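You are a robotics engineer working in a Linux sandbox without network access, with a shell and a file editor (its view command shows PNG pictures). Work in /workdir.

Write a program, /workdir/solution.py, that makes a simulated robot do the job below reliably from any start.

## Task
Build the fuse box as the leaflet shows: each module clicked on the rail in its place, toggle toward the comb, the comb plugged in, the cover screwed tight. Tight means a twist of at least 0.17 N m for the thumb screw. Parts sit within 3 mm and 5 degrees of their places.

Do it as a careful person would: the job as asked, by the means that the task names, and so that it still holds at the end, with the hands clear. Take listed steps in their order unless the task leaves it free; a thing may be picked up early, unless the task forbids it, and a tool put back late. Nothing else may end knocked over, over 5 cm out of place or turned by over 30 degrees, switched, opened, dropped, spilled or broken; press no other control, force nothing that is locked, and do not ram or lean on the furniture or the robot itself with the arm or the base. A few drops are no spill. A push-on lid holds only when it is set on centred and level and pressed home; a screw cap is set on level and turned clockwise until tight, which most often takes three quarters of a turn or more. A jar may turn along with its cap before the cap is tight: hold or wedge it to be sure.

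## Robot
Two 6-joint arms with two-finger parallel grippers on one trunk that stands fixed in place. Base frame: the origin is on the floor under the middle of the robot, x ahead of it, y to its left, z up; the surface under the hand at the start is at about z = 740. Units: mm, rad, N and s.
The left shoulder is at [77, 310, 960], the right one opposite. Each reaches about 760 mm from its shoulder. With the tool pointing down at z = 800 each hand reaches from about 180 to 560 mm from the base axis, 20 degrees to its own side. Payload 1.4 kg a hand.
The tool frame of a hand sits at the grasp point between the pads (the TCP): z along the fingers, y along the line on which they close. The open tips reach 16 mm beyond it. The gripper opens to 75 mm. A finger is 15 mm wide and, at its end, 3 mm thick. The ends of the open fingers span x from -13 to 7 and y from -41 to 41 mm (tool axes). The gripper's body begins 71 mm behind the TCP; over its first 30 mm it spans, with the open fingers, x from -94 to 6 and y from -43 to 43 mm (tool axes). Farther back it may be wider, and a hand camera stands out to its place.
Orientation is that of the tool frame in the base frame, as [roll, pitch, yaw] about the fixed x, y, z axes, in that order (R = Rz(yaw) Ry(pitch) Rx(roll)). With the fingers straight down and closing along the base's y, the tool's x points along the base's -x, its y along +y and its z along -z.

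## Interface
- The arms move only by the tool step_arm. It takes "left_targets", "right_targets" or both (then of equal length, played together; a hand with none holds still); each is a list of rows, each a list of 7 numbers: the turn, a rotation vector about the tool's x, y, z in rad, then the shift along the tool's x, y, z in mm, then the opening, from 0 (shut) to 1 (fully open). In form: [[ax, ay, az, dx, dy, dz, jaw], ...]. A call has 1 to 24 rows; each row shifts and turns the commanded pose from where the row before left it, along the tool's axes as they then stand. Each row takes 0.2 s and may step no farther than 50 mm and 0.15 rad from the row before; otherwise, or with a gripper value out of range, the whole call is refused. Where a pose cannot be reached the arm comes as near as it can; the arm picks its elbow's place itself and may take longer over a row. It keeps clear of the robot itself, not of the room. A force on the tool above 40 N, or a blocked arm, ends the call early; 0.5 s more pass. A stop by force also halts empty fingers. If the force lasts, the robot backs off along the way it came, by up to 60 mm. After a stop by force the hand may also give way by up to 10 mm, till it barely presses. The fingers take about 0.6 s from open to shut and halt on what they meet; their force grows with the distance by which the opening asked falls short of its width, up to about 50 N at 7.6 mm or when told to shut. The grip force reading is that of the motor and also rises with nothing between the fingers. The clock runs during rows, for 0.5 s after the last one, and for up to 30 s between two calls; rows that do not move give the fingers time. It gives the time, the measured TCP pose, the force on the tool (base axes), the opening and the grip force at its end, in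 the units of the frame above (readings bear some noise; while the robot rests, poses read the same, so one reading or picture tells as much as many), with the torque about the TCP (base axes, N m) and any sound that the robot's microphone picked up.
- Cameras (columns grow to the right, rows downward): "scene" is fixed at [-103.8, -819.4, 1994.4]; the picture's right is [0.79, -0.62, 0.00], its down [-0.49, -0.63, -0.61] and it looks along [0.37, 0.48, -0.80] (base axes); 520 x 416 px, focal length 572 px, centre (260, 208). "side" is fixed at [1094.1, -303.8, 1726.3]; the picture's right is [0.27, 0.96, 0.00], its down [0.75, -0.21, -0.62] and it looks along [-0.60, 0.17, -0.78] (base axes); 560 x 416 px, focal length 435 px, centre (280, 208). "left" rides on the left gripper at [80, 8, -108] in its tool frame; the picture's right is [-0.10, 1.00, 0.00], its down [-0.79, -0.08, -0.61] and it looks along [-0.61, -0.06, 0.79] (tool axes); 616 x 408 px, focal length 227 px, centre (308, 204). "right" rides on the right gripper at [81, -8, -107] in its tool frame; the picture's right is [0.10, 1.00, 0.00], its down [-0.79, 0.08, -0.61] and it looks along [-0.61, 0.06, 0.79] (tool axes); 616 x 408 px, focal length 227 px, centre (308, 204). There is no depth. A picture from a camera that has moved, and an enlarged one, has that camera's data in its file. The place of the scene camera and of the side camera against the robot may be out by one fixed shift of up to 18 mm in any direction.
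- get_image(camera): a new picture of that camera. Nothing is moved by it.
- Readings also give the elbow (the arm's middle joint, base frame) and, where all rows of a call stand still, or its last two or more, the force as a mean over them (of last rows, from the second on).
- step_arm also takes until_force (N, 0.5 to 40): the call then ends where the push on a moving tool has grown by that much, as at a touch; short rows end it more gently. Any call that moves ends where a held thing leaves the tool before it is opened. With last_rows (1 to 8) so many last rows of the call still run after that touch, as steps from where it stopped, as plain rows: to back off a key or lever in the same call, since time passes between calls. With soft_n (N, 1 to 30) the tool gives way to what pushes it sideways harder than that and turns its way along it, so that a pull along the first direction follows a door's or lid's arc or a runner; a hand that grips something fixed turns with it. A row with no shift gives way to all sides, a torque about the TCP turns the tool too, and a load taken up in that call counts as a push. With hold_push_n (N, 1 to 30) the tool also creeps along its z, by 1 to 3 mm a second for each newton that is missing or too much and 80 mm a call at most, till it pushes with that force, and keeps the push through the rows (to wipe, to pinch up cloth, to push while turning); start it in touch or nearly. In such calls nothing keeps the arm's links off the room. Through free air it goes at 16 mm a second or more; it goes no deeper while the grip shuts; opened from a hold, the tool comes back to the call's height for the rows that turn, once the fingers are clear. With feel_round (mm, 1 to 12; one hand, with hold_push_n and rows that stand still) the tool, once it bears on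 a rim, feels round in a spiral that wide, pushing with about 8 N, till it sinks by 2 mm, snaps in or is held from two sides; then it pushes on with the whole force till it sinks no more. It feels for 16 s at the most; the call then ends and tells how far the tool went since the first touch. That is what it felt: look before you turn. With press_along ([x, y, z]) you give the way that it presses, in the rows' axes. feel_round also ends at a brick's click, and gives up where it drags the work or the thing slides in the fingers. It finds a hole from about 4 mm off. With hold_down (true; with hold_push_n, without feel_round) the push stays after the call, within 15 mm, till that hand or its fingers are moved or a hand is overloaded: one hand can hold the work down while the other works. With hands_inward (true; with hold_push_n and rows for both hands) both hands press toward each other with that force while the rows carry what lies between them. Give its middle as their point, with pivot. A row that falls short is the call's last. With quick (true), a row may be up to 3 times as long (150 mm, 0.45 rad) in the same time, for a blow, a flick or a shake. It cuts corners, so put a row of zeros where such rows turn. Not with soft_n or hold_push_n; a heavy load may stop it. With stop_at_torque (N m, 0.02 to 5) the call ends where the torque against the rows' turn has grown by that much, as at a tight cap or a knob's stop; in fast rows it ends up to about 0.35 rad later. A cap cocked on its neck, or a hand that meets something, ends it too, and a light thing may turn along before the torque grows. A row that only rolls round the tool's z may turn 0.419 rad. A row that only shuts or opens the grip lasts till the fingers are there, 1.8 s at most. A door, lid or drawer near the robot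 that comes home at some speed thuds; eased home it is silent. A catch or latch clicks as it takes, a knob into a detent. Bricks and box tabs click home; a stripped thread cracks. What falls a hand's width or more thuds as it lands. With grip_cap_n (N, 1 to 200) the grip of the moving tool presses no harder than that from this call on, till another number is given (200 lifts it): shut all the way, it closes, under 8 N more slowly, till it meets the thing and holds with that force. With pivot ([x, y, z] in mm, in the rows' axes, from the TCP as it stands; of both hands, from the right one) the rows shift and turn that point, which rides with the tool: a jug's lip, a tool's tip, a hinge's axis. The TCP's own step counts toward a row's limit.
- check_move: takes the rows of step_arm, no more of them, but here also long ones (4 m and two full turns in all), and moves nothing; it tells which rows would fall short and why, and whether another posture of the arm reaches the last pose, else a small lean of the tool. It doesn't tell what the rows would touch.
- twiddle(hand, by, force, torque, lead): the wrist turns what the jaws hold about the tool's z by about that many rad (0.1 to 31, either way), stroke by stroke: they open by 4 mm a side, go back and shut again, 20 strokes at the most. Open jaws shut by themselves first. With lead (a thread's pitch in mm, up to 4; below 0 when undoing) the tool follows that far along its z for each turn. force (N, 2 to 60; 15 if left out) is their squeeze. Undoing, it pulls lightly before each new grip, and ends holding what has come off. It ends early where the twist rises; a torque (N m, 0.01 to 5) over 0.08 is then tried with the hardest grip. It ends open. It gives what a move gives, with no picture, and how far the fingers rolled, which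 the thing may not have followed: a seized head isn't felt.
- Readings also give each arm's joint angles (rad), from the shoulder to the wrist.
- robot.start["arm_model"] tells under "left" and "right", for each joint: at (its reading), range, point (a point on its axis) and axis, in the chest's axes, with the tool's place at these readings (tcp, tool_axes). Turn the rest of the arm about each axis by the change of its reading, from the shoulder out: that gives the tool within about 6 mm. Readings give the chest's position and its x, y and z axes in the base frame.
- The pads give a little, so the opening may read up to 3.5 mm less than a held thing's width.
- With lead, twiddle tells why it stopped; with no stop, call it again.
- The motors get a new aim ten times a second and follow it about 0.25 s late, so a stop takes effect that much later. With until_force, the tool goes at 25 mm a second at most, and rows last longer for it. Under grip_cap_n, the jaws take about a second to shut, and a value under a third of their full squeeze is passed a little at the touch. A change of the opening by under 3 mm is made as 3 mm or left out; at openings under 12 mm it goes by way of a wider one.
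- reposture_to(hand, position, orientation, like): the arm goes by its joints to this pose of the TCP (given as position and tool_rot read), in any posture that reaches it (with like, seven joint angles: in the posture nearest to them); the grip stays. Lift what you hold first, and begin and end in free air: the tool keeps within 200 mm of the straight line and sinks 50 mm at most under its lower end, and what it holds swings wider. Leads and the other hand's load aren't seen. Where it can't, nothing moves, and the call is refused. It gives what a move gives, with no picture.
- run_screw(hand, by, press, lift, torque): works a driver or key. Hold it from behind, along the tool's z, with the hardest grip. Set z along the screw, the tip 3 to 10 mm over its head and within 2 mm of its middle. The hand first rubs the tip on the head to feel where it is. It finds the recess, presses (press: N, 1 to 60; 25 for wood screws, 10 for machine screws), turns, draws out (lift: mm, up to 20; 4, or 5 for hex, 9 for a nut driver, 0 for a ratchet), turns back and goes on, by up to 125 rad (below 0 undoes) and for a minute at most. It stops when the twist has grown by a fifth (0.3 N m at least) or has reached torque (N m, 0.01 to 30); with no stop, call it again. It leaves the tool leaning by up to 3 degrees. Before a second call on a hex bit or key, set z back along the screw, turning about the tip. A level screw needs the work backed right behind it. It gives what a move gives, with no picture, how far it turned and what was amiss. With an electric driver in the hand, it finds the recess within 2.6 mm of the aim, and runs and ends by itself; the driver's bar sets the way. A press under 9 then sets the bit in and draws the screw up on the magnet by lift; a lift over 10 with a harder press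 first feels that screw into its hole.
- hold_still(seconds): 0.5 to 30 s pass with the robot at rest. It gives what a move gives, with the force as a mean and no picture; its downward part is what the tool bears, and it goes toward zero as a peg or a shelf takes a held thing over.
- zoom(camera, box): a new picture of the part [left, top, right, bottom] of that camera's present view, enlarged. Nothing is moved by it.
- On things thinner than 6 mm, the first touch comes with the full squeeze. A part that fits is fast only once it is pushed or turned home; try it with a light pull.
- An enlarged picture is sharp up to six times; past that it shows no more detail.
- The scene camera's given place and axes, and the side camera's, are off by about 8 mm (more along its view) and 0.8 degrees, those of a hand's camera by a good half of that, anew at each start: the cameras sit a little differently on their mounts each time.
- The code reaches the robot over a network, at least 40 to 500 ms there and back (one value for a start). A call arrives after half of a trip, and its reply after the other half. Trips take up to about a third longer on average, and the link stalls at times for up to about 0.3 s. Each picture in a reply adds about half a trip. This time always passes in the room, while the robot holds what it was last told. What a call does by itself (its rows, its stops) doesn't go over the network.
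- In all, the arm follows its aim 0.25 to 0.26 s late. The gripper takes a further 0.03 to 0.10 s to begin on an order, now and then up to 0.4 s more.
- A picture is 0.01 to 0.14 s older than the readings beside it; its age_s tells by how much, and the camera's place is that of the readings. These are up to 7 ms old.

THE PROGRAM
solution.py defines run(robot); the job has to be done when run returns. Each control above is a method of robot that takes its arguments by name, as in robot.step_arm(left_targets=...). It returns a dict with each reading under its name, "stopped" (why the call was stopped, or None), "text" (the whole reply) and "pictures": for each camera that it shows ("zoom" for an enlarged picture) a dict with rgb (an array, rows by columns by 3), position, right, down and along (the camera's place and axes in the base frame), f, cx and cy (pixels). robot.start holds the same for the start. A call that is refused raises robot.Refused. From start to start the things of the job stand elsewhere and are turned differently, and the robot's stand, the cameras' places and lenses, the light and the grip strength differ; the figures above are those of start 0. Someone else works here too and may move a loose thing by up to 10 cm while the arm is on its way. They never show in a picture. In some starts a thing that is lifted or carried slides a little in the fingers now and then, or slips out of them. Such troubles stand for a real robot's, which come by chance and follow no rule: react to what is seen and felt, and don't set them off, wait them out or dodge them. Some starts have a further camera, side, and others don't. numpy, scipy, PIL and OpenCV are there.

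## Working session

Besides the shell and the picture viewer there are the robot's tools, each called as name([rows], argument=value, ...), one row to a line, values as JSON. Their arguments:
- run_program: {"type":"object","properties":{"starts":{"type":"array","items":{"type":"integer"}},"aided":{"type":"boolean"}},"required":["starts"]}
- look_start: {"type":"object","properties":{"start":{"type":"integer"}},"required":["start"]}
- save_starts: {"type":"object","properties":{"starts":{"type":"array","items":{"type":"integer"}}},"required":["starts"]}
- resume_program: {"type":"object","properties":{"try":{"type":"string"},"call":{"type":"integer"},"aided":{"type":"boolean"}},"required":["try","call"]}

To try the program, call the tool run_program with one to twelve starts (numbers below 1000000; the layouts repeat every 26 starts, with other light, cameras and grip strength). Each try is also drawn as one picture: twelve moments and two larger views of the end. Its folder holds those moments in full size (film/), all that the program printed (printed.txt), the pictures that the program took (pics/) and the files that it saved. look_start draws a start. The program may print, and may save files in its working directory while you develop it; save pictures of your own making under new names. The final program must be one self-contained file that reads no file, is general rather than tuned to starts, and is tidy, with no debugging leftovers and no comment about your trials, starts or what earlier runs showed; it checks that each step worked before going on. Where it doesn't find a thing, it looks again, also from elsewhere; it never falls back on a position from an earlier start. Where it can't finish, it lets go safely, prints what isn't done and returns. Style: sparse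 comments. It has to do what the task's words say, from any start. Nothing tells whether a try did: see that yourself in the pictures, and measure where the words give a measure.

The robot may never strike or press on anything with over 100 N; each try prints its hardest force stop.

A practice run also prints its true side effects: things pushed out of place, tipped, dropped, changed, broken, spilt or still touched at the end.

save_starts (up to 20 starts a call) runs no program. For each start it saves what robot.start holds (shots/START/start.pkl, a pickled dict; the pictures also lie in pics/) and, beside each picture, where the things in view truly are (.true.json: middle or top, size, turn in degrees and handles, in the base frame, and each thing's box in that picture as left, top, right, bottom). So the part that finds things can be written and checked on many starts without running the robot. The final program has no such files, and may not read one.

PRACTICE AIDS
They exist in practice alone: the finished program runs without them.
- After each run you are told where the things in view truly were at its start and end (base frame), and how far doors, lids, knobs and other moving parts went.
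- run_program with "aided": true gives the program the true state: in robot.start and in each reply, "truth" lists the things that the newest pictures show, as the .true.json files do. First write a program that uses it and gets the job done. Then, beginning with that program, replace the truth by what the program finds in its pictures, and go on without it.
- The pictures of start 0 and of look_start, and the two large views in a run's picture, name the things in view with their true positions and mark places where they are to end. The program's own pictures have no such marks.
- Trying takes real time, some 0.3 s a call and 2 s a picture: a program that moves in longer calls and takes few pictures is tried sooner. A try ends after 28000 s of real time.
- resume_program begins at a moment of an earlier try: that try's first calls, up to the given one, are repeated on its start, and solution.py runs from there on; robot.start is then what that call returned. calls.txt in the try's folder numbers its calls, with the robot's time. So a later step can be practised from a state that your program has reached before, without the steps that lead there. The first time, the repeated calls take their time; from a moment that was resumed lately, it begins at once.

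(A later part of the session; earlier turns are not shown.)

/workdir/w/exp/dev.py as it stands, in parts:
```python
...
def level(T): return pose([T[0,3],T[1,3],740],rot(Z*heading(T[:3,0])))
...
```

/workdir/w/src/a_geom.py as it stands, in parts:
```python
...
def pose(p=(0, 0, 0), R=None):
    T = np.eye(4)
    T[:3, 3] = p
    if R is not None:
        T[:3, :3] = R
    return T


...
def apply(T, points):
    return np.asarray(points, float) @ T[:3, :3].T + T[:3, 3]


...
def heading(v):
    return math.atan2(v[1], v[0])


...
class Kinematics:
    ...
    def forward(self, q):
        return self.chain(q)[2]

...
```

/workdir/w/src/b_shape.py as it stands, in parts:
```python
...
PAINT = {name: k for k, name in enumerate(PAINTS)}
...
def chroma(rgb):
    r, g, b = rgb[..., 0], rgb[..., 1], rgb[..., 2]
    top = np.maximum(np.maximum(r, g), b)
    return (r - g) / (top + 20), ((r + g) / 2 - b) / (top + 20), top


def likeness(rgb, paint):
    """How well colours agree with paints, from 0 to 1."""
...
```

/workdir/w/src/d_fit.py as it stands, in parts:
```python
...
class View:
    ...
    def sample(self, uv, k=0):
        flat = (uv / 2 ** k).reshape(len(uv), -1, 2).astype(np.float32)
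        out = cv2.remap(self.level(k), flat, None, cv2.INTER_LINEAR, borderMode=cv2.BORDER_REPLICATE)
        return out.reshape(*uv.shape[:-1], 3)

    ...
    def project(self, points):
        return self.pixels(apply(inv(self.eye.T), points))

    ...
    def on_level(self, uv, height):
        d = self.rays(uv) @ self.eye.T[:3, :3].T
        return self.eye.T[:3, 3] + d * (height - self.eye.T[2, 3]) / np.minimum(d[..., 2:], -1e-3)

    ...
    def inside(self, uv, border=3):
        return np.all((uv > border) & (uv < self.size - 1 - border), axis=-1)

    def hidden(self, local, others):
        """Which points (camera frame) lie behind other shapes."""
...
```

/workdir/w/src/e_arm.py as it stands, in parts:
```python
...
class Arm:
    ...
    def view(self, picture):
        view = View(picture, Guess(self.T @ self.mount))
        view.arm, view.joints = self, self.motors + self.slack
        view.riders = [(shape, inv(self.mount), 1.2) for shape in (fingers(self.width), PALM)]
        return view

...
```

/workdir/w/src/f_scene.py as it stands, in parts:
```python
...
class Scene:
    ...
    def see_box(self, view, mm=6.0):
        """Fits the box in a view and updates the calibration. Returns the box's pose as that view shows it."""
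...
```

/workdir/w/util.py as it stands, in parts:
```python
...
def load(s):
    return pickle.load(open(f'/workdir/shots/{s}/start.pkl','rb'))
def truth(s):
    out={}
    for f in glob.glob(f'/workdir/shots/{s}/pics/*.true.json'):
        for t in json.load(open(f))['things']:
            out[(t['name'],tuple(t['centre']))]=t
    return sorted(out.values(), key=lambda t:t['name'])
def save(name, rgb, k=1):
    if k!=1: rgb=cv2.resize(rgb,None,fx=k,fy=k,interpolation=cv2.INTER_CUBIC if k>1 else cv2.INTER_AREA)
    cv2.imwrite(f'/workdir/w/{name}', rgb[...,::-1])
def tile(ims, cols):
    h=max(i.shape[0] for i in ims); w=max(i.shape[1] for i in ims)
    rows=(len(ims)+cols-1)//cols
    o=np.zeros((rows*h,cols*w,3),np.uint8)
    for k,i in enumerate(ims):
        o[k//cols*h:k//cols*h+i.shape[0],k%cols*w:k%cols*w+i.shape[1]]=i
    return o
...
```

run_program(starts=[0,2,6,7,9,11,13,14,17,20,22,25], aided=true)

```text
start 0: the program ran to its end; ended at 75 s after 81 calls; force stops 0; side effects: none; picture: runs/014_start0/film.png
truly, at the start (base frame, mm): fuse box middle [613.0, -129.0, 785.0], turned -88.0 degrees; neutral bar middle [628.0, 413.0, 754.0], turned -138.0 degrees; earth bar middle [695.0, 91.0, 754.0], turned -92.0 degrees; busbar comb middle [425.0, -260.0, 756.0], turned -73.0 degrees; fuse box cover middle [596.0, -546.0, 785.0], turned -93.0 degrees; earth leakage module middle [581.0, 152.0, 766.0], turned -97.0 degrees; rail breaker middle [405.0, 229.0, 792.0], turned -97.0 degrees; rail breaker middle [422.0, 372.0, 792.0], turned -97.0 degrees; rail breaker middle [527.0, 263.0, 792.0], turned -97.0 degrees; rail breaker middle [521.0, 215.0, 792.0], turned -97.0 degrees; rail breaker middle [417.0, 324.0, 792.0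], turned -97.0 degrees; rail breaker middle [411.0, 277.0, 792.0], turned -97.0 degrees; thumb screw middle [383.0, -149.0, 755.0], turned -94.0 degrees; thumb screw middle [314.0, -272.0, 755.0], turned 6.0 degrees; cover board middle [516.0, -450.0, 754.0], turned -93.0 degrees; breaker board middle [508.0, 289.0, 749.0], turned -97.0 degrees
truly, at the end (base frame, mm): fuse box middle [613.0, -129.0, 785.0], turned -88.0 degrees; neutral bar middle [628.0, 413.0, 754.0], turned -138.0 degrees; earth bar middle [695.0, 91.0, 754.0], turned -92.0 degrees; busbar comb middle [425.0, -260.0, 756.0], turned -73.0 degrees; fuse box cover middle [596.0, -546.0, 785.0], turned -93.0 degrees; earth leakage module middle [581.0, 152.0, 766.0], turned -97.0 degrees; rail breaker middle [405.0, 229.0, 792.0], turned -97.0 degrees; rail breaker middle [422.0, 372.0, 792.0], turned -97.0 degrees; rail breaker middle [527.0, 263.0, 792.0], turned -97.0 degrees; rail breaker middle [521.0, 215.0, 792.0], turned -97.0 degrees; rail breaker middle [417.0, 324.0, 792.0], turned -97.0 degrees; rail breaker middle [411.0, 277.0, 792.0], turned -97.0 degrees; thumb screw middle [383.0, -149.0, 755.0], turned -94.0 degrees; thumb screw middle [314.0, -272.0, 755.0], turned 6.0 degrees; cover board middle [516.0, -450.0, 754.0], turned -93.0 degrees; breaker board middle [508.0, 289.0, 749.0], turned -97.0 degrees

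start 2: the program ran to its end; ended at 102 s after 80 calls; force stops 0; side effects: none; picture: runs/014_start2/film.png
truly, at the start (base frame, mm): fuse box middle [620.0, -70.0, 785.0], turned -90.0 degrees; neutral bar middle [689.0, 144.0, 754.0], turned 166.0 degrees; earth bar middle [539.0, 178.0, 754.0], turned 91.0 degrees; busbar comb middle [417.0, -130.0, 749.0], turned -18.0 degrees; fuse box cover middle [514.0, -485.0, 788.0], turned -82.0 degrees; earth leakage module middle [635.0, 288.0, 770.0], turned -58.0 degrees; rail breaker middle [416.0, 265.0, 792.0], turned -85.0 degrees; rail breaker middle [403.0, 409.0, 792.0], turned -85.0 degrees; rail breaker middle [528.0, 323.0, 792.0], turned -85.0 degrees; rail breaker middle [532.0, 275.0, 792.0], turned -85.0 degrees; rail breaker middle [407.0, 361.0, 792.0], turned -85.0 degrees; rail breaker middle [411.0, 313.0, 792.0], turned -85.0 degrees; thumb screw middle [468.0, -260.0, 767.0], turned 63.0 degrees; thumb screw middle [565.0, -274.0, 767.0], turned 148.0 degrees; cover board middle [543.0, -384.0, 754.0], turned -88.0 degrees; breaker board middle [504.0, 345.0, 749.0], turned -85.0 degrees
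truly, at the end (base frame, mm): fuse box middle [620.0, -70.0, 785.0], turned -90.0 degrees; neutral bar middle [689.0, 144.0, 754.0], turned 166.0 degrees; earth bar middle [539.0, 178.0, 754.0], turned 91.0 degrees; busbar comb middle [417.0, -130.0, 749.0], turned -18.0 degrees; fuse box cover middle [514.0, -485.0, 788.0], turned -82.0 degrees; earth leakage module middle [635.0, 288.0, 770.0], turned -58.0 degrees; rail breaker middle [416.0, 265.0, 792.0], turned -85.0 degrees; rail breaker middle [403.0, 409.0, 792.0], turned -85.0 degrees; rail breaker middle [528.0, 323.0, 792.0], turned -85.0 degrees; rail breaker middle [532.0, 275.0, 792.0], turned -85.0 degrees; rail breaker middle [407.0, 361.0, 792.0], turned -85.0 degrees; rail breaker middle [411.0, 313.0, 792.0], turned -85.0 degrees; thumb screw middle [468.0, -260.0, 767.0], turned 63.0 degrees; thumb screw middle [565.0, -274.0, 767.0], turned 148.0 degrees; breaker board middle [504.0, 345.0, 749.0], turned -85.0 degrees; cover board middle [543.0, -384.0, 754.0], turned -88.0 degrees

start 6: the program ran to its end; ended at 84 s after 81 calls; force stops 0; side effects: none; picture: runs/014_start6/film.png
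truly, at the start (base frame, mm): fuse box middle [670.0, -120.0, 785.0], turned -90.0 degrees; neutral bar middle [695.0, 324.0, 766.0], turned -43.0 degrees; earth bar middle [661.0, 444.0, 754.0], turned -68.0 degrees; busbar comb middle [476.0, -47.0, 749.0], turned -62.0 degrees; fuse box cover middle [508.0, -552.0, 788.0], turned -86.0 degrees; earth leakage module middle [608.0, 111.0, 758.0], turned 1.0 degrees; rail breaker middle [459.0, 224.0, 792.0], turned -88.0 degrees; rail breaker middle [454.0, 368.0, 792.0], turned -88.0 degrees; rail breaker middle [574.0, 276.0, 792.0], turned -88.0 degrees; rail breaker middle [576.0, 228.0, 792.0], turned -88.0 degrees; rail breaker middle [456.0, 320.0, 792.0], turned -88.0 degrees; rail breaker middle [457.0, 272.0, 792.0], turned -88.0 degrees; thumb screw middle [352.0, -198.0, 755.0], turned -93.0 degrees; thumb screw middle [361.0, -124.0, 755.0], turned -145.0 degrees; breaker board middle [551.0, 299.0, 749.0], turned -88.0 degrees
truly, at the end (base frame, mm): fuse box middle [670.0, -120.0, 785.0], turned -90.0 degrees; neutral bar middle [695.0, 324.0, 766.0], turned -43.0 degrees; earth bar middle [661.0, 444.0, 754.0], turned -68.0 degrees; busbar comb middle [476.0, -47.0, 749.0], turned -62.0 degrees; fuse box cover middle [508.0, -552.0, 788.0], turned -86.0 degrees; earth leakage module middle [608.0, 111.0, 758.0], turned 1.0 degrees; rail breaker middle [459.0, 224.0, 792.0], turned -88.0 degrees; rail breaker middle [454.0, 368.0, 792.0], turned -88.0 degrees; rail breaker middle [574.0, 276.0, 792.0], turned -88.0 degrees; rail breaker middle [576.0, 228.0, 792.0], turned -88.0 degrees; rail breaker middle [456.0, 320.0, 792.0], turned -88.0 degrees; rail breaker middle [457.0, 272.0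, 792.0], turned -88.0 degrees; thumb screw middle [352.0, -198.0, 755.0], turned -93.0 degrees; thumb screw middle [361.0, -124.0, 755.0], turned -145.0 degrees; cover board middle [546.0, -460.0, 754.0], turned -99.0 degrees

start 7: the program ran to its end; ended at 75 s after 80 calls; force stops 0; side effects: none; picture: runs/014_start7/film.png
truly, at the start (base frame, mm): fuse box middle [608.0, -66.0, 785.0], turned -92.0 degrees; neutral bar middle [668.0, 377.0, 763.0], turned 167.0 degrees; earth bar middle [650.0, 126.0, 754.0], turned -158.0 degrees; busbar comb middle [621.0, -329.0, 766.0], turned -6.0 degrees; fuse box cover middle [507.0, -445.0, 788.0], turned 172.0 degrees; earth leakage module middle [666.0, 483.0, 764.0], turned 88.0 degrees; rail breaker middle [420.0, 270.0, 792.0], turned -89.0 degrees; rail breaker middle [417.0, 414.0, 792.0], turned -89.0 degrees; rail breaker middle [536.0, 321.0, 792.0], turned -89.0 degrees; rail breaker middle [537.0, 273.0, 792.0], turned -89.0 degrees; rail breaker middle [418.0, 366.0, 792.0], turned -89.0 degrees; rail breaker middle [419.0, 318.0, 792.0], turned -89.0 degrees; thumb screw middle [410.0, -116.0, 755.0], turned 163.0 degrees; thumb screw middle [532.0, -276.0, 767.0], turned 175.0 degrees; breaker board middle [513.0, 344.0, 749.0], turned -89.0 degrees; cover board middle [543.0, -416.0, 754.0], turned -96.0 degrees
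truly, at the end (base frame, mm): fuse box middle [608.0, -66.0, 785.0], turned -92.0 degrees; neutral bar middle [668.0, 377.0, 763.0], turned 167.0 degrees; earth bar middle [650.0, 126.0, 754.0], turned -158.0 degrees; busbar comb middle [621.0, -329.0, 766.0], turned -6.0 degrees; fuse box cover middle [507.0, -445.0, 788.0], turned 172.0 degrees; earth leakage module middle [666.0, 483.0, 764.0], turned 88.0 degrees; rail breaker middle [420.0, 270.0, 792.0], turned -89.0 degrees; rail breaker middle [417.0, 414.0, 792.0], turned -89.0 degrees; rail breaker middle [536.0, 321.0, 792.0], turned -89.0 degrees; rail breaker middle [537.0, 273.0, 792.0], turned -89.0 degrees; rail breaker middle [418.0, 366.0, 792.0], turned -89.0 degrees; rail breaker middle [419.0, 318.0, 792.0], turned -89.0 degrees; thumb screw middle [410.0, -116.0, 755.0], turned 163.0 degrees; thumb screw middle [532.0, -276.0, 767.0], turned 175.0 degrees; breaker board middle [513.0, 344.0, 749.0], turned -89.0 degrees; cover board middle [543.0, -416.0, 754.0], turned -96.0 degrees

start 9: the program ran to its end; ended at 63 s after 81 calls; force stops 0; side effects: none; picture: runs/014_start9/film.png
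truly, at the start (base frame, mm): fuse box middle [608.0, -125.0, 785.0], turned -88.0 degrees; neutral bar middle [708.0, 225.0, 754.0], turned -96.0 degrees; earth bar middle [688.0, 392.0, 746.0], turned 138.0 degrees; busbar comb middle [354.0, -176.0, 749.0], turned -155.0 degrees; fuse box cover middle [584.0, -554.0, 788.0], turned -44.0 degrees; earth leakage module middle [636.0, 85.0, 758.0], turned -103.0 degrees; rail breaker middle [430.0, 200.0, 792.0], turned -87.0 degrees; rail breaker middle [421.0, 344.0, 792.0], turned -87.0 degrees; rail breaker middle [544.0, 255.0, 792.0], turned -87.0 degrees; rail breaker middle [547.0, 207.0, 792.0], turned -87.0 degrees; rail breaker middle [424.0, 296.0, 792.0], turned -87.0 degrees; rail breaker middle [427.0, 248.0, 792.0], turned -87.0 degrees; thumb screw middle [440.0, -134.0, 755.0], turned -119.0 degrees; thumb screw middle [703.0, -388.0, 767.0], turned -144.0 degrees; breaker board middle [520.0, 278.0, 749.0], turned -87.0 degrees
truly, at the end (base frame, mm): fuse box middle [608.0, -125.0, 785.0], turned -88.0 degrees; neutral bar middle [708.0, 225.0, 754.0], turned -96.0 degrees; earth bar middle [688.0, 392.0, 746.0], turned 138.0 degrees; busbar comb middle [354.0, -176.0, 749.0], turned -155.0 degrees; fuse box cover middle [584.0, -554.0, 788.0], turned -44.0 degrees; earth leakage module middle [636.0, 85.0, 758.0], turned -103.0 degrees; rail breaker middle [430.0, 200.0, 792.0], turned -87.0 degrees; rail breaker middle [421.0, 344.0, 792.0], turned -87.0 degrees; rail breaker middle [544.0, 255.0, 792.0], turned -87.0 degrees; rail breaker middle [547.0, 207.0, 792.0], turned -87.0 degrees; rail breaker middle [424.0, 296.0, 792.0], turned -87.0 degrees; rail breaker middle [427.0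, 248.0, 792.0], turned -87.0 degrees; thumb screw middle [440.0, -134.0, 755.0], turned -119.0 degrees; thumb screw middle [703.0, -388.0, 767.0], turned -144.0 degrees; breaker board middle [520.0, 278.0, 749.0], turned -87.0 degrees; cover board middle [540.0, -466.0, 754.0], turned -102.0 degrees

start 11: the program ran to its end; ended at 81 s after 80 calls; force stops 0; side effects: none; picture: runs/014_start11/film.png
truly, at the start (base frame, mm): fuse box middle [620.0, -20.0, 785.0], turned -90.0 degrees; neutral bar middle [494.0, 548.0, 754.0], turned 80.0 degrees; earth bar middle [356.0, 508.0, 754.0], turned -88.0 degrees; busbar comb middle [422.0, 36.0, 749.0], turned -137.0 degrees; fuse box cover middle [474.0, -488.0, 785.0], turned -162.0 degrees; earth leakage module middle [377.0, 239.0, 758.0], turned -5.0 degrees; rail breaker middle [431.0, 316.0, 792.0], turned -90.0 degrees; rail breaker middle [431.0, 460.0, 792.0], turned -90.0 degrees; rail breaker middle [548.0, 364.0, 792.0], turned -90.0 degrees; rail breaker middle [548.0, 316.0, 792.0], turned -90.0 degrees; rail breaker middle [431.0, 412.0, 792.0], turned -90.0 degrees; rail breaker middle [431.0, 364.0, 792.0], turned -90.0 degrees; thumb screw middle [348.0, -138.0, 755.0], turned 14.0 degrees; thumb screw middle [477.0, -266.0, 767.0], turned 26.0 degrees; cover board middle [522.0, -368.0, 754.0], turned -78.0 degrees; breaker board middle [526.0, 388.0, 749.0], turned -90.0 degrees
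truly, at the end (base frame, mm): fuse box middle [620.0, -20.0, 785.0], turned -90.0 degrees; neutral bar middle [494.0, 548.0, 754.0], turned 80.0 degrees; earth bar middle [356.0, 508.0, 754.0], turned -88.0 degrees; busbar comb middle [422.0, 36.0, 749.0], turned -137.0 degrees; fuse box cover middle [474.0, -488.0, 785.0], turned -162.0 degrees; earth leakage module middle [377.0, 239.0, 758.0], turned -5.0 degrees; rail breaker middle [431.0, 316.0, 792.0], turned -90.0 degrees; rail breaker middle [431.0, 460.0, 792.0], turned -90.0 degrees; rail breaker middle [548.0, 364.0, 792.0], turned -90.0 degrees; rail breaker middle [548.0, 316.0, 792.0], turned -90.0 degrees; rail breaker middle [431.0, 412.0, 792.0], turned -90.0 degrees; rail breaker middle [431.0, 364.0, 792.0], turned -90.0 degrees; thumb screw middle [348.0, -138.0, 755.0], turned 14.0 degrees; thumb screw middle [477.0, -266.0, 767.0], turned 26.0 degrees; breaker board middle [526.0, 388.0, 749.0], turned -90.0 degrees; cover board middle [522.0, -368.0, 754.0], turned -78.0 degrees

start 13: the program ran to its end; ended at 106 s after 81 calls; force stops 0; side effects: none; picture: runs/014_start13/film.png
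truly, at the start (base frame, mm): fuse box middle [595.0, -119.0, 785.0], turned -95.0 degrees; neutral bar middle [464.0, 429.0, 754.0], turned -134.0 degrees; earth bar middle [532.0, 151.0, 754.0], turned 26.0 degrees; busbar comb middle [358.0, -260.0, 749.0], turned -46.0 degrees; fuse box cover middle [618.0, -564.0, 785.0], turned 93.0 degrees; earth leakage module middle [689.0, 367.0, 766.0], turned 0.0 degrees; rail breaker middle [425.0, 208.0, 792.0], turned -90.0 degrees; rail breaker middle [425.0, 352.0, 792.0], turned -90.0 degrees; rail breaker middle [542.0, 256.0, 792.0], turned -90.0 degrees; rail breaker middle [542.0, 208.0, 792.0], turned -90.0 degrees; rail breaker middle [425.0, 304.0, 792.0], turned -90.0 degrees; rail breaker middle [425.0, 256.0, 792.0], turned -90.0 degrees; thumb screw middle [746.0, -350.0, 755.0], turned -153.0 degrees; thumb screw middle [425.0, -507.0, 767.0], turned -111.0 degrees; breaker board middle [520.0, 280.0, 749.0], turned -90.0 degrees; cover board middle [533.0, -471.0, 754.0], turned -82.0 degrees
truly, at the end (base frame, mm): fuse box middle [595.0, -119.0, 785.0], turned -95.0 degrees; neutral bar middle [464.0, 429.0, 754.0], turned -134.0 degrees; earth bar middle [532.0, 151.0, 754.0], turned 26.0 degrees; busbar comb middle [358.0, -260.0, 749.0], turned -46.0 degrees; fuse box cover middle [618.0, -564.0, 785.0], turned 93.0 degrees; earth leakage module middle [689.0, 367.0, 766.0], turned 0.0 degrees; rail breaker middle [425.0, 208.0, 792.0], turned -90.0 degrees; rail breaker middle [425.0, 352.0, 792.0], turned -90.0 degrees; rail breaker middle [542.0, 256.0, 792.0], turned -90.0 degrees; rail breaker middle [542.0, 208.0, 792.0], turned -90.0 degrees; rail breaker middle [425.0, 304.0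, 792.0], turned -90.0 degrees; rail breaker middle [425.0, 256.0, 792.0], turned -90.0 degrees; thumb screw middle [746.0, -350.0, 755.0], turned -153.0 degrees; thumb screw middle [425.0, -507.0, 767.0], turned -111.0 degrees; cover board middle [533.0, -471.0, 754.0], turned -82.0 degrees

start 14: the program ran to its end; ended at 93 s after 80 calls; force stops 0; side effects: none; picture: runs/014_start14/film.png
truly, at the start (base frame, mm): fuse box middle [610.0, -67.0, 785.0], turned -90.0 degrees; neutral bar middle [648.0, 263.0, 762.0], turned -148.0 degrees; earth bar middle [578.0, 196.0, 754.0], turned 165.0 degrees; busbar comb middle [443.0, -106.0, 749.0], turned -87.0 degrees; fuse box cover middle [486.0, -517.0, 786.0], turned 8.0 degrees; earth leakage module middle [294.0, 221.0, 758.0], turned -12.0 degrees; rail breaker middle [392.0, 275.0, 792.0], turned -100.0 degrees; rail breaker middle [418.0, 416.0, 792.0], turned -100.0 degrees; rail breaker middle [516.0, 301.0, 792.0], turned -100.0 degrees; rail breaker middle [507.0, 254.0, 792.0], turned -100.0 degrees; rail breaker middle [409.0, 369.0, 792.0], turned -100.0 degrees; rail breaker middle [401.0, 322.0, 792.0], turned -100.0 degrees; thumb screw middle [356.0, -226.0, 755.0], turned 13.0 degrees; thumb screw middle [363.0, -158.0, 755.0], turned -141.0 degrees; breaker board middle [499.0, 328.0, 749.0], turned -100.0 degrees; cover board middle [540.0, -421.0, 754.0], turned -99.0 degrees
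truly, at the end (base frame, mm): fuse box middle [610.0, -67.0, 785.0], turned -90.0 degrees; neutral bar middle [648.0, 263.0, 762.0], turned -148.0 degrees; earth bar middle [578.0, 196.0, 754.0], turned 165.0 degrees; busbar comb middle [443.0, -106.0, 749.0], turned -87.0 degrees; fuse box cover middle [486.0, -517.0, 786.0], turned 8.0 degrees; earth leakage module middle [294.0, 221.0, 758.0], turned -12.0 degrees; rail breaker middle [392.0, 275.0, 792.0], turned -100.0 degrees; rail breaker middle [418.0, 416.0, 792.0], turned -100.0 degrees; rail breaker middle [516.0, 301.0, 792.0], turned -100.0 degrees; rail breaker middle [507.0, 254.0, 792.0], turned -100.0 degrees; rail breaker middle [409.0, 369.0, 792.0], turned -100.0 degrees; rail breaker middle [401.0, 322.0, 792.0], turned -100.0 degrees; thumb screw middle [356.0, -226.0, 755.0], turned 13.0 degrees; thumb screw middle [363.0, -158.0, 755.0], turned -141.0 degrees; breaker board middle [499.0, 328.0, 749.0], turned -100.0 degrees; cover board middle [540.0, -421.0, 754.0], turned -99.0 degrees

start 17: the program ran to its end; ended at 71 s after 81 calls; force stops 0; side effects: none; picture: runs/014_start17/film.png
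truly, at the start (base frame, mm): fuse box middle [667.0, -94.0, 785.0], turned -90.0 degrees; neutral bar middle [678.0, 235.0, 766.0], turned -48.0 degrees; earth bar middle [706.0, 338.0, 763.0], turned -177.0 degrees; busbar comb middle [386.0, -184.0, 749.0], turned -101.0 degrees; fuse box cover middle [523.0, -568.0, 786.0], turned 26.0 degrees; earth leakage module middle [518.0, 56.0, 758.0], turned -34.0 degrees; rail breaker middle [480.0, 200.0, 792.0], turned -75.0 degrees; rail breaker middle [444.0, 339.0, 792.0], turned -75.0 degrees; rail breaker middle [581.0, 276.0, 792.0], turned -75.0 degrees; rail breaker middle [594.0, 229.0, 792.0], turned -75.0 degrees; rail breaker middle [456.0, 293.0, 792.0], turned -75.0 degrees; rail breaker middle [468.0, 246.0, 792.0], turned -75.0 degrees; thumb screw middle [461.0, -275.0, 755.0], turned 92.0 degrees; thumb screw middle [539.0, -249.0, 755.0], turned -56.0 degrees; breaker board middle [554.0, 294.0, 749.0], turned -75.0 degrees
truly, at the end (base frame, mm): fuse box middle [667.0, -94.0, 785.0], turned -90.0 degrees; neutral bar middle [678.0, 235.0, 766.0], turned -48.0 degrees; earth bar middle [706.0, 338.0, 763.0], turned -177.0 degrees; busbar comb middle [386.0, -184.0, 749.0], turned -101.0 degrees; fuse box cover middle [523.0, -568.0, 786.0], turned 26.0 degrees; earth leakage module middle [518.0, 56.0, 758.0], turned -34.0 degrees; rail breaker middle [480.0, 200.0, 792.0], turned -75.0 degrees; rail breaker middle [444.0, 339.0, 792.0], turned -75.0 degrees; rail breaker middle [581.0, 276.0, 792.0], turned -75.0 degrees; rail breaker middle [594.0, 229.0, 792.0], turned -75.0 degrees; rail breaker middle [456.0, 293.0, 792.0], turned -75.0 degrees; rail breaker middle [468.0, 246.0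, 792.0], turned -75.0 degrees; thumb screw middle [461.0, -275.0, 755.0], turned 92.0 degrees; thumb screw middle [539.0, -249.0, 755.0], turned -56.0 degrees

start 20: the program ran to its end; ended at 74 s after 80 calls; force stops 0; side effects: none; picture: runs/014_start20/film.png
truly, at the start (base frame, mm): fuse box middle [609.0, -74.0, 785.0], turned -92.0 degrees; neutral bar middle [434.0, 480.0, 754.0], turned 127.0 degrees; earth bar middle [613.0, 465.0, 760.0], turned 86.0 degrees; busbar comb middle [347.0, -258.0, 747.0], turned -141.0 degrees; fuse box cover middle [441.0, -495.0, 785.0], turned -171.0 degrees; earth leakage module middle [691.0, 397.0, 765.0], turned 0.0 degrees; rail breaker middle [425.0, 258.0, 792.0], turned -90.0 degrees; rail breaker middle [425.0, 402.0, 792.0], turned -90.0 degrees; rail breaker middle [542.0, 306.0, 792.0], turned -90.0 degrees; rail breaker middle [542.0, 258.0, 792.0], turned -90.0 degrees; rail breaker middle [425.0, 354.0, 792.0], turned -90.0 degrees; rail breaker middle [425.0, 306.0, 792.0], turned -90.0 degrees; thumb screw middle [410.0, -150.0, 755.0], turned -158.0 degrees; thumb screw middle [311.0, -195.0, 755.0], turned 1.0 degrees; breaker board middle [520.0, 330.0, 749.0], turned -90.0 degrees; cover board middle [546.0, -410.0, 754.0], turned -84.0 degrees
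truly, at the end (base frame, mm): fuse box middle [609.0, -74.0, 785.0], turned -92.0 degrees; neutral bar middle [434.0, 480.0, 754.0], turned 127.0 degrees; earth bar middle [613.0, 465.0, 760.0], turned 86.0 degrees; busbar comb middle [347.0, -258.0, 747.0], turned -141.0 degrees; fuse box cover middle [441.0, -495.0, 785.0], turned -171.0 degrees; earth leakage module middle [691.0, 397.0, 765.0], turned 0.0 degrees; rail breaker middle [425.0, 258.0, 792.0], turned -90.0 degrees; rail breaker middle [425.0, 402.0, 792.0], turned -90.0 degrees; rail breaker middle [542.0, 306.0, 792.0], turned -90.0 degrees; rail breaker middle [542.0, 258.0, 792.0], turned -90.0 degrees; rail breaker middle [425.0, 354.0, 792.0], turned -90.0 degrees; rail breaker middle [425.0, 306.0, 792.0], turned -90.0 degrees; thumb screw middle [410.0, -150.0, 755.0], turned -158.0 degrees; thumb screw middle [311.0, -195.0, 755.0], turned 1.0 degrees; cover board middle [546.0, -410.0, 754.0], turned -84.0 degrees; breaker board middle [520.0, 330.0, 749.0], turned -90.0 degrees

start 22: the program ran to its end; ended at 99 s after 81 calls; force stops 0; side effects: none; picture: runs/014_start22/film.png
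truly, at the start (base frame, mm): fuse box middle [656.0, -122.0, 785.0], turned -93.0 degrees; neutral bar middle [470.0, 35.0, 754.0], turned -24.0 degrees; earth bar middle [542.0, 115.0, 754.0], turned -111.0 degrees; busbar comb middle [360.0, -316.0, 749.0], turned -96.0 degrees; fuse box cover middle [643.0, -483.0, 788.0], turned 5.0 degrees; earth leakage module middle [706.0, 108.0, 758.0], turned -138.0 degrees; rail breaker middle [467.0, 232.0, 792.0], turned -98.0 degrees; rail breaker middle [488.0, 374.0, 792.0], turned -98.0 degrees; rail breaker middle [589.0, 263.0, 792.0], turned -98.0 degrees; rail breaker middle [583.0, 215.0, 792.0], turned -98.0 degrees; rail breaker middle [481.0, 327.0, 792.0], turned -98.0 degrees; rail breaker middle [474.0, 279.0, 792.0], turned -98.0 degrees; thumb screw middle [480.0, -82.0, 755.0], turned 57.0 degrees; thumb screw middle [386.0, -200.0, 755.0], turned -95.0 degrees; breaker board middle [571.0, 290.0, 749.0], turned -98.0 degrees
truly, at the end (base frame, mm): fuse box middle [656.0, -122.0, 785.0], turned -93.0 degrees; neutral bar middle [470.0, 35.0, 754.0], turned -24.0 degrees; earth bar middle [542.0, 115.0, 754.0], turned -111.0 degrees; busbar comb middle [360.0, -316.0, 749.0], turned -96.0 degrees; fuse box cover middle [643.0, -483.0, 788.0], turned 5.0 degrees; earth leakage module middle [706.0, 108.0, 758.0], turned -138.0 degrees; rail breaker middle [467.0, 232.0, 792.0], turned -98.0 degrees; rail breaker middle [488.0, 374.0, 792.0], turned -98.0 degrees; rail breaker middle [589.0, 263.0, 792.0], turned -98.0 degrees; rail breaker middle [583.0, 215.0, 792.0], turned -98.0 degrees; rail breaker middle [481.0, 327.0, 792.0], turned -98.0 degrees; rail breaker middle [474.0, 279.0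, 792.0], turned -98.0 degrees; thumb screw middle [480.0, -82.0, 755.0], turned 57.0 degrees; thumb screw middle [386.0, -200.0, 755.0], turned -95.0 degrees; cover board middle [570.0, -440.0, 754.0], turned -90.0 degrees

start 25: the program ran to its end; ended at 112 s after 81 calls; force stops 0; side effects: none; picture: runs/014_start25/film.png
truly, at the start (base frame, mm): fuse box middle [670.0, -70.0, 785.0], turned -90.0 degrees; neutral bar middle [476.0, 135.0, 754.0], turned 166.0 degrees; earth bar middle [676.0, 168.0, 754.0], turned -99.0 degrees; busbar comb middle [476.0, -182.0, 749.0], turned -163.0 degrees; fuse box cover middle [630.0, -458.0, 788.0], turned -176.0 degrees; earth leakage module middle [359.0, 239.0, 758.0], turned 71.0 degrees; rail breaker middle [482.0, 274.0, 792.0], turned -90.0 degrees; rail breaker middle [482.0, 418.0, 792.0], turned -90.0 degrees; rail breaker middle [599.0, 323.0, 792.0], turned -90.0 degrees; rail breaker middle [599.0, 275.0, 792.0], turned -90.0 degrees; rail breaker middle [482.0, 370.0, 792.0], turned -90.0 degrees; rail breaker middle [482.0, 322.0, 792.0], turned -90.0 degrees; thumb screw middle [474.0, -59.0, 755.0], turned 133.0 degrees; thumb screw middle [502.0, -302.0, 764.0], turned 155.0 degrees; cover board middle [596.0, -411.0, 754.0], turned -87.0 degrees; breaker board middle [577.0, 347.0, 749.0], turned -90.0 degrees
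truly, at the end (base frame, mm): fuse box middle [670.0, -70.0, 785.0], turned -90.0 degrees; neutral bar middle [476.0, 135.0, 754.0], turned 166.0 degrees; earth bar middle [676.0, 168.0, 754.0], turned -99.0 degrees; busbar comb middle [476.0, -182.0, 749.0], turned -163.0 degrees; fuse box cover middle [630.0, -458.0, 788.0], turned -176.0 degrees; earth leakage module middle [359.0, 239.0, 758.0], turned 71.0 degrees; rail breaker middle [482.0, 274.0, 792.0], turned -90.0 degrees; rail breaker middle [482.0, 418.0, 792.0], turned -90.0 degrees; rail breaker middle [599.0, 323.0, 792.0], turned -90.0 degrees; rail breaker middle [599.0, 275.0, 792.0], turned -90.0 degrees; rail breaker middle [482.0, 370.0, 792.0], turned -90.0 degrees; rail breaker middle [482.0, 322.0, 792.0], turned -90.0 degrees; thumb screw middle [474.0, -59.0, 755.0], turned 133.0 degrees; thumb screw middle [502.0, -302.0, 764.0], turned 155.0 degrees
```

```bash
cd /workdir/w; cat > exp/off.py <<'E'
from dev import *
from util import *
STARTS=[0,2,6,7,9,11,13,14,17,20,22,25]
class Fake: pass
def offline(s):
    D=pickle.load(open(f'/workdir/runs/014_start{s}/survey.pkl','rb'))
    r=Fake();r.start=D['start'];S=Scene(r);V={'scan':[],'box':[]}
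    for a,m in zip(S.arms,D['mounts']): a.mount=m
    for d in D['views']:
        a=S.arms[d['arm']=='right'];a.motors=d['joints'];a.slack=np.zeros(6);a.width=d['width'];V[d['kind']].append(a.view(d['pic']))
    return S,V['scan'],V['box'],truth(s)
if __name__=='__main__':
    S,V,B,T=offline(int(sys.argv[1]))
    save('o.png',tile([v.rgb for v in V],2),.4)
E
cd exp; python off.py 17
```

```text
(no output)
```

View /workdir/w/o.png

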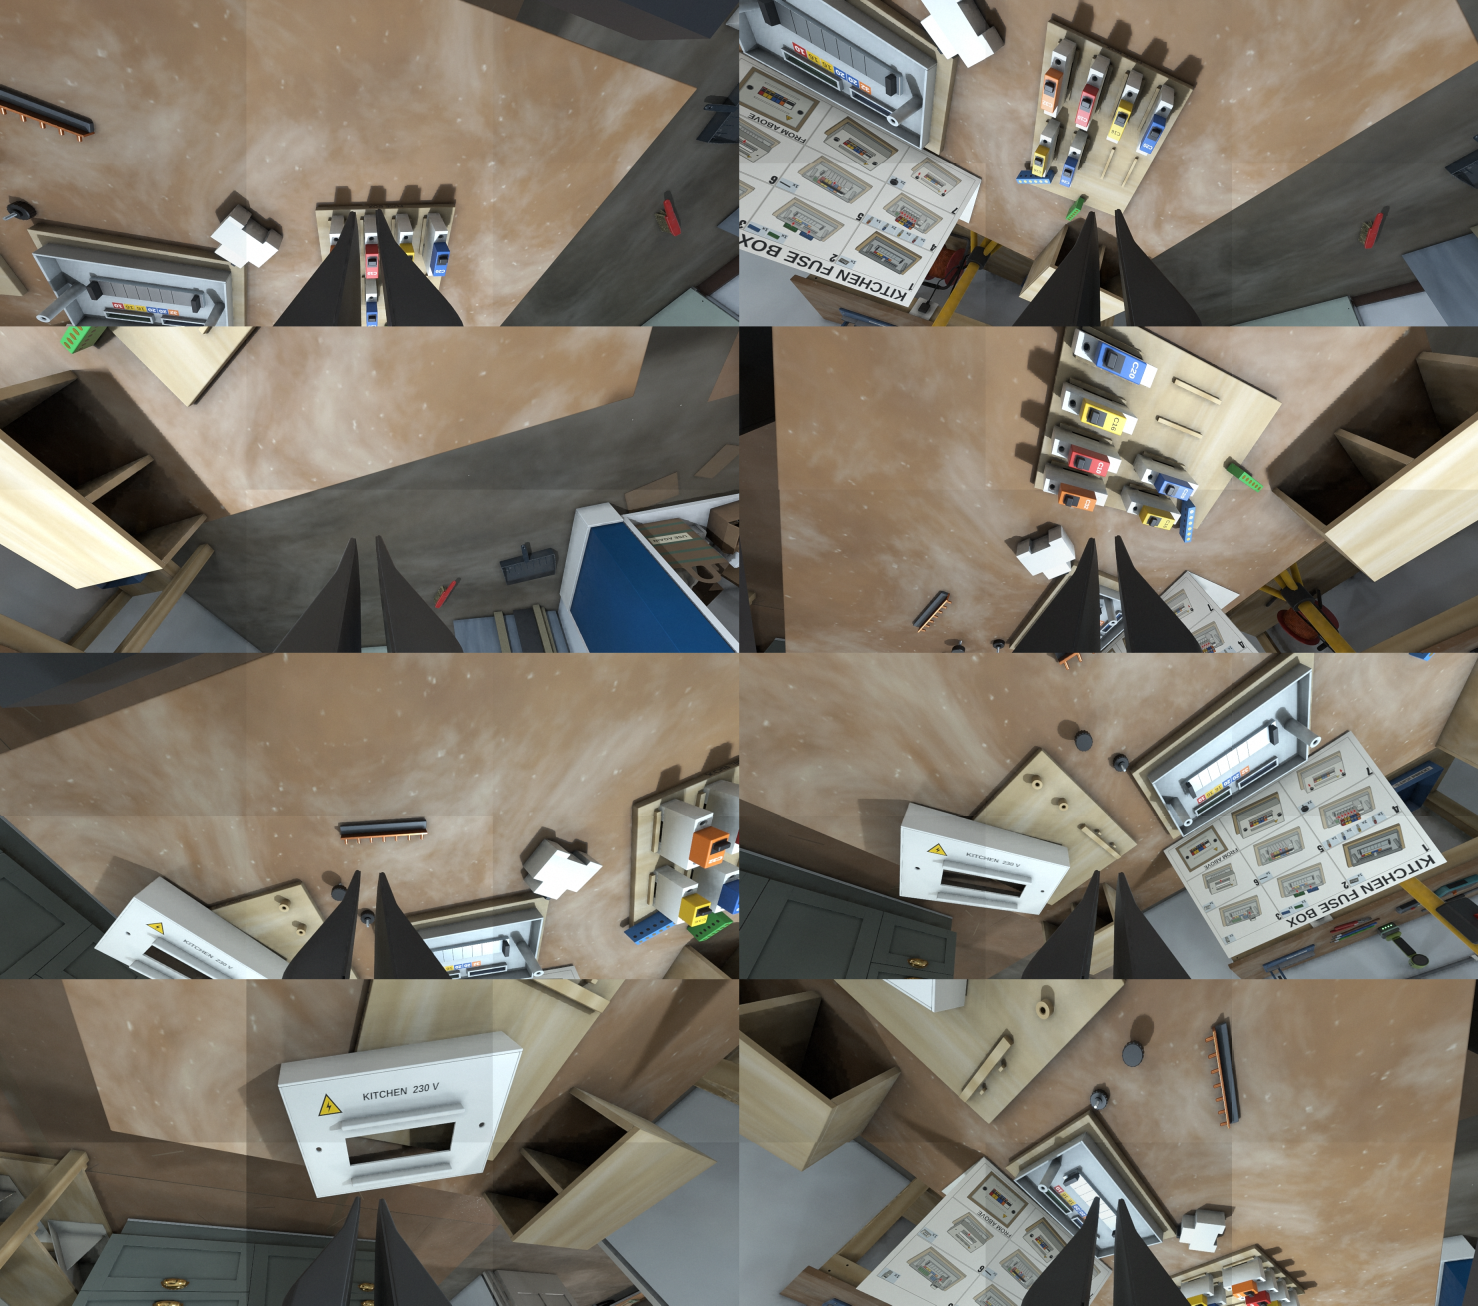

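```bash
cd /workdir/w/exp; cat > t2.py <<'E'
from off import *
np.set_printoptions(precision=2)
for s in STARTS:
    S,V,B,T=offline(s);o=[]
    for a in S.arms:
        P=[];W=[]
        for v in V:
            if v.arm is not a: continue
            im=v.level(2);uv=np.stack(np.meshgrid(np.arange(im.shape[1]),np.arange(im.shape[0])),-1)*4.;p=v.on_level(uv,740)
            m=(p[...,0]>220)&(p[...,0]<700)&(np.abs(p[...,1])<500);P.append(im[m])
        P=np.vstack(P);u,w,top=chroma(P);P=P[(top>70)];u,w,top=chroma(P)
        for v in B:
            if v.arm is a: im=v.level(1).reshape(-1,3);uu,ww,tt=chroma(im);W.append(im[(np.hypot(uu,ww)<.13)&(tt>110)&(tt<225)])
        W=np.median(np.vstack(W),0)
        o+=[np.array([np.median(u),np.median(w)]),W/W.mean()]
    print(s,*o)
E
python t2.py; cat > t3.py <<'E'
from off import *
import b_shape
ims=[]
COL=dict(white=(255,255,255),black=(70,0,70),wood=(150,150,90),blue=(0,0,255),green=(0,255,0),red=(255,0,0),orange=(255,140,0),yellow=(255,255,0),copper=(0,255,255))
for s,k in((17,3),(17,5),(2,1),(9,3),(20,5),(14,1)):
    S,V,B,T=offline(s);im=V[k].level(1);L=np.array([likeness(im,np.array(PAINT[c])) for c in COL]);o=np.array(list(COL.values()),np.uint8)[L.argmax(0)];o[L.max(0)<.5]=0
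    ims+=[im.astype(np.uint8),o]
save('o.png',tile(ims,2),.62)
E
python t3.py
```

```text
0 [0.11 0.18] [1.   1.01 0.99] [0.09 0.18] [0.99 1.02 0.99]
2 [0.14 0.22] [1.02 1.01 0.97] [0.13 0.21] [1.01 1.01 0.98]
6 [0.17 0.23] [1.04 1.01 0.95] [0.12 0.2 ] [1.01 1.01 0.98]
7 [0.07 0.13] [1.03 1.01 0.96] [0.03 0.1 ] [1.01 1.03 0.97]
9 [0.07 0.16] [1.   1.03 0.97] [0.08 0.16] [0.99 1.01 1.  ]
11 [0.1  0.14] [1.01 1.   0.99] [0.06 0.11] [1.02 1.02 0.96]
13 [0.08 0.16] [0.97 1.01 1.02] [0.11 0.19] [0.98 1.01 1.01]
14 [0.09 0.14] [1.01 1.01 0.98] [0.09 0.19] [0.99 1.03 0.98]
17 [0.1  0.16] [1.01 1.02 0.97] [0.08 0.16] [1.01 1.02 0.97]
20 [0.01 0.07] [1.01 1.02 0.97] [0.06 0.11] [1.03 1.01 0.96]
22 [0.11 0.17] [0.99 1.01 1.  ] [0.11 0.18] [0.99 1.02 0.99]
25 [0.1  0.16] [0.98 1.02 0.99] [0.08 0.14] [0.99 1.02 0.99]
```

View /workdir/w/o.png

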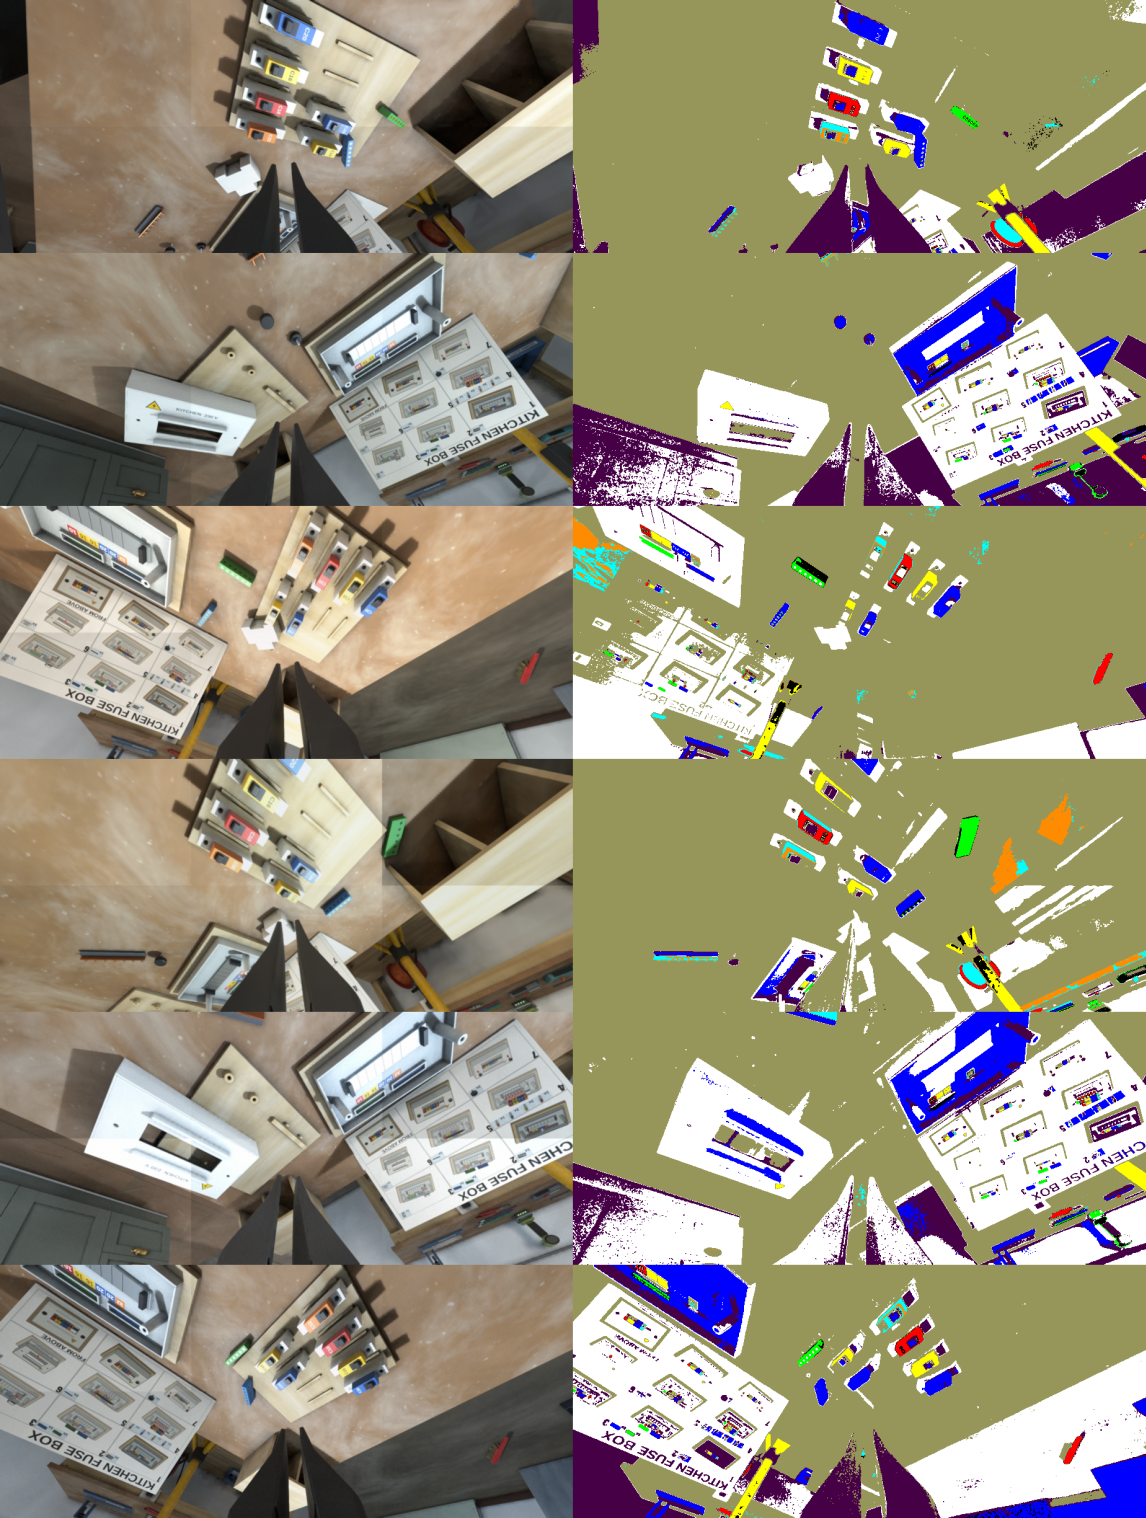

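```bash
cd /workdir/w/exp; cat > t4.py <<'E'
from off import *
import io,contextlib
np.set_printoptions(precision=2)
def tpose(t,z=740): return pose([*t['centre'][:2],z],rot(Z*t['yaw']*DEG))
def eye(v): v.eye.T=v.arm.kin.forward(v.joints+v.arm.offset)@v.arm.mount
def calib(s,quiet=True):
    S,V,B,T=offline(s);b=[t for t in T if t['name']=='fuse box'][0];S.box.T=tpose(b)
    with contextlib.redirect_stdout(io.StringIO() if quiet else sys.stdout):
        for v in B+V:
            eye(v)
            if v.inside(v.project(S.box.middle),-50): S.see_box(v,15)
    for v in V+B: eye(v)
    return S,V,B,T,b
if __name__=='__main__':
  for s in STARTS:
    t0=time.time();S,V,B,T,b=calib(s,s!=2);o=[]
    for a in S.arms:
        W=[];F=[]
        for v in B:
            if v.arm is a:
                P=apply(S.box.T,[(x,y,FLOOR) for x in range(-95,96,5) for y in(-60,-50,-40,15,22)]);uv=v.project(P);ok=v.inside(uv)&~v.hidden(apply(inv(v.eye.T),P),[])
                c=v.sample(uv[ok][:,None])[:,0];W.append(c[c.max(1)<240])
        for v in V:
            if v.arm is a: F.append(v.rgb[700:800,760:850].reshape(-1,3))
        W=np.median(np.vstack(W),0);F=np.vstack(F).mean(0);o+=[W/W.mean(),F/F.mean()]
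    print(s,*o,np.round(S.box.T[:2,3]-b['centre'][:2],0),round(heading(S.box.T[:3,0])/DEG-b['yaw'],1),round(time.time()-t0))
E
OMP_NUM_THREADS=1 python t4.py
```

```text
0 [0.95 1.01 1.04] [1.03 1.01 0.96] [0.95 1.02 1.03] [1.07 1.01 0.93] [ 2. 10.] 0.1 3
box left 0.61 off [ 1.38 -5.5   9.26] [-56.51  -3.82  40.93] surprise 0.6
box left 0.57 off [-2.52 -1.11 -3.46] [ -1.63   9.47 -12.91] surprise 1.0
box left 0.62 off [-2.7  -3.22 -0.53] [ 3.3   6.22 -0.62] surprise 1.0
box right 0.63 off [15.12  2.74 15.66] [ 29.15 -61.34 -23.86] surprise 0.7
box right 0.6 off [ 2.18 -1.29 -1.07] [ 0.55 -4.6   5.1 ] surprise 0.7
box right 0.61 off [-1.41  2.66 -1.37] [ 2.92 -0.84  3.25] surprise 0.8
box left 0.6 off [-4.53  1.46 -5.69] [10.39 11.53 -7.32] surprise 1.2
box left 0.6 off [-2.35  3.87 -4.61] [10.59  6.7  -1.31] surprise 1.2
box left 0.59 off [-1.18  1.82 -2.74] [ 0.88  6.07 -0.65] surprise 0.6
box right 0.55 off [-3.5  -5.48 -4.42] [-12.38  11.93  -2.22] surprise 1.2
box right 0.58 off [ 2.37 -2.18  1.34] [4.79 4.36 1.53] surprise 1.2
box right 0.6 off [ 1.3  -3.23 -0.37] [-1.61  0.32  1.77] surprise 1.0
2 [0.99 1.01 0.99] [1.07 1.   0.93] [0.98 1.01 1.  ] [1.03 1.   0.97] [-7. -3.] -0.6 3
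6 [1.01 1.   0.99] [1.1 1.  0.9] [0.97 1.01 1.02] [1.05 1.01 0.95] [ 8. -3.] -0.4 2
7 [0.9  1.01 1.09] [0.97 1.   1.03] [0.87 1.02 1.11] [0.94 1.01 1.05] [ -6. -11.] -1.1 3
9 [0.94 1.02 1.04] [1.06 1.02 0.92] [0.93 1.01 1.06] [1.05 1.01 0.95] [ 8. -3.] -0.8 2
11 [0.93 1.   1.07] [1.04 0.99 0.97] [0.91 1.   1.09] [0.96 1.   1.04] [-2. -2.] -0.3 2
13 [0.93 1.01 1.05] [0.99 1.   1.01] [0.96 1.01 1.03] [0.99 0.99 1.02] [  1. -13.] -1.5 2
14 [0.92 1.01 1.07] [1.02 1.01 0.97] [0.95 1.03 1.02] [1.03 1.02 0.95] [ 1. 15.] 2.1 3
17 [0.92 1.01 1.07] [1.02 1.   0.98] [0.91 1.02 1.07] [0.98 1.01 1.01] [ 0. 15.] 1.2 2
20 [0.9 1.  1.1] [0.97 1.01 1.02] [0.91 1.01 1.08] [0.99 1.   1.02] [1. 5.] -0.0 3
22 [0.93 1.01 1.06] [1.02 1.   0.97] [0.96 1.01 1.03] [1.01 1.   0.99] [13. 21.] 1.6 2
25 [0.93 1.01 1.06] [1.01 1.   0.98] [0.92 1.01 1.07] [0.97 1.   1.02] [6. 6.] 0.1 2
```

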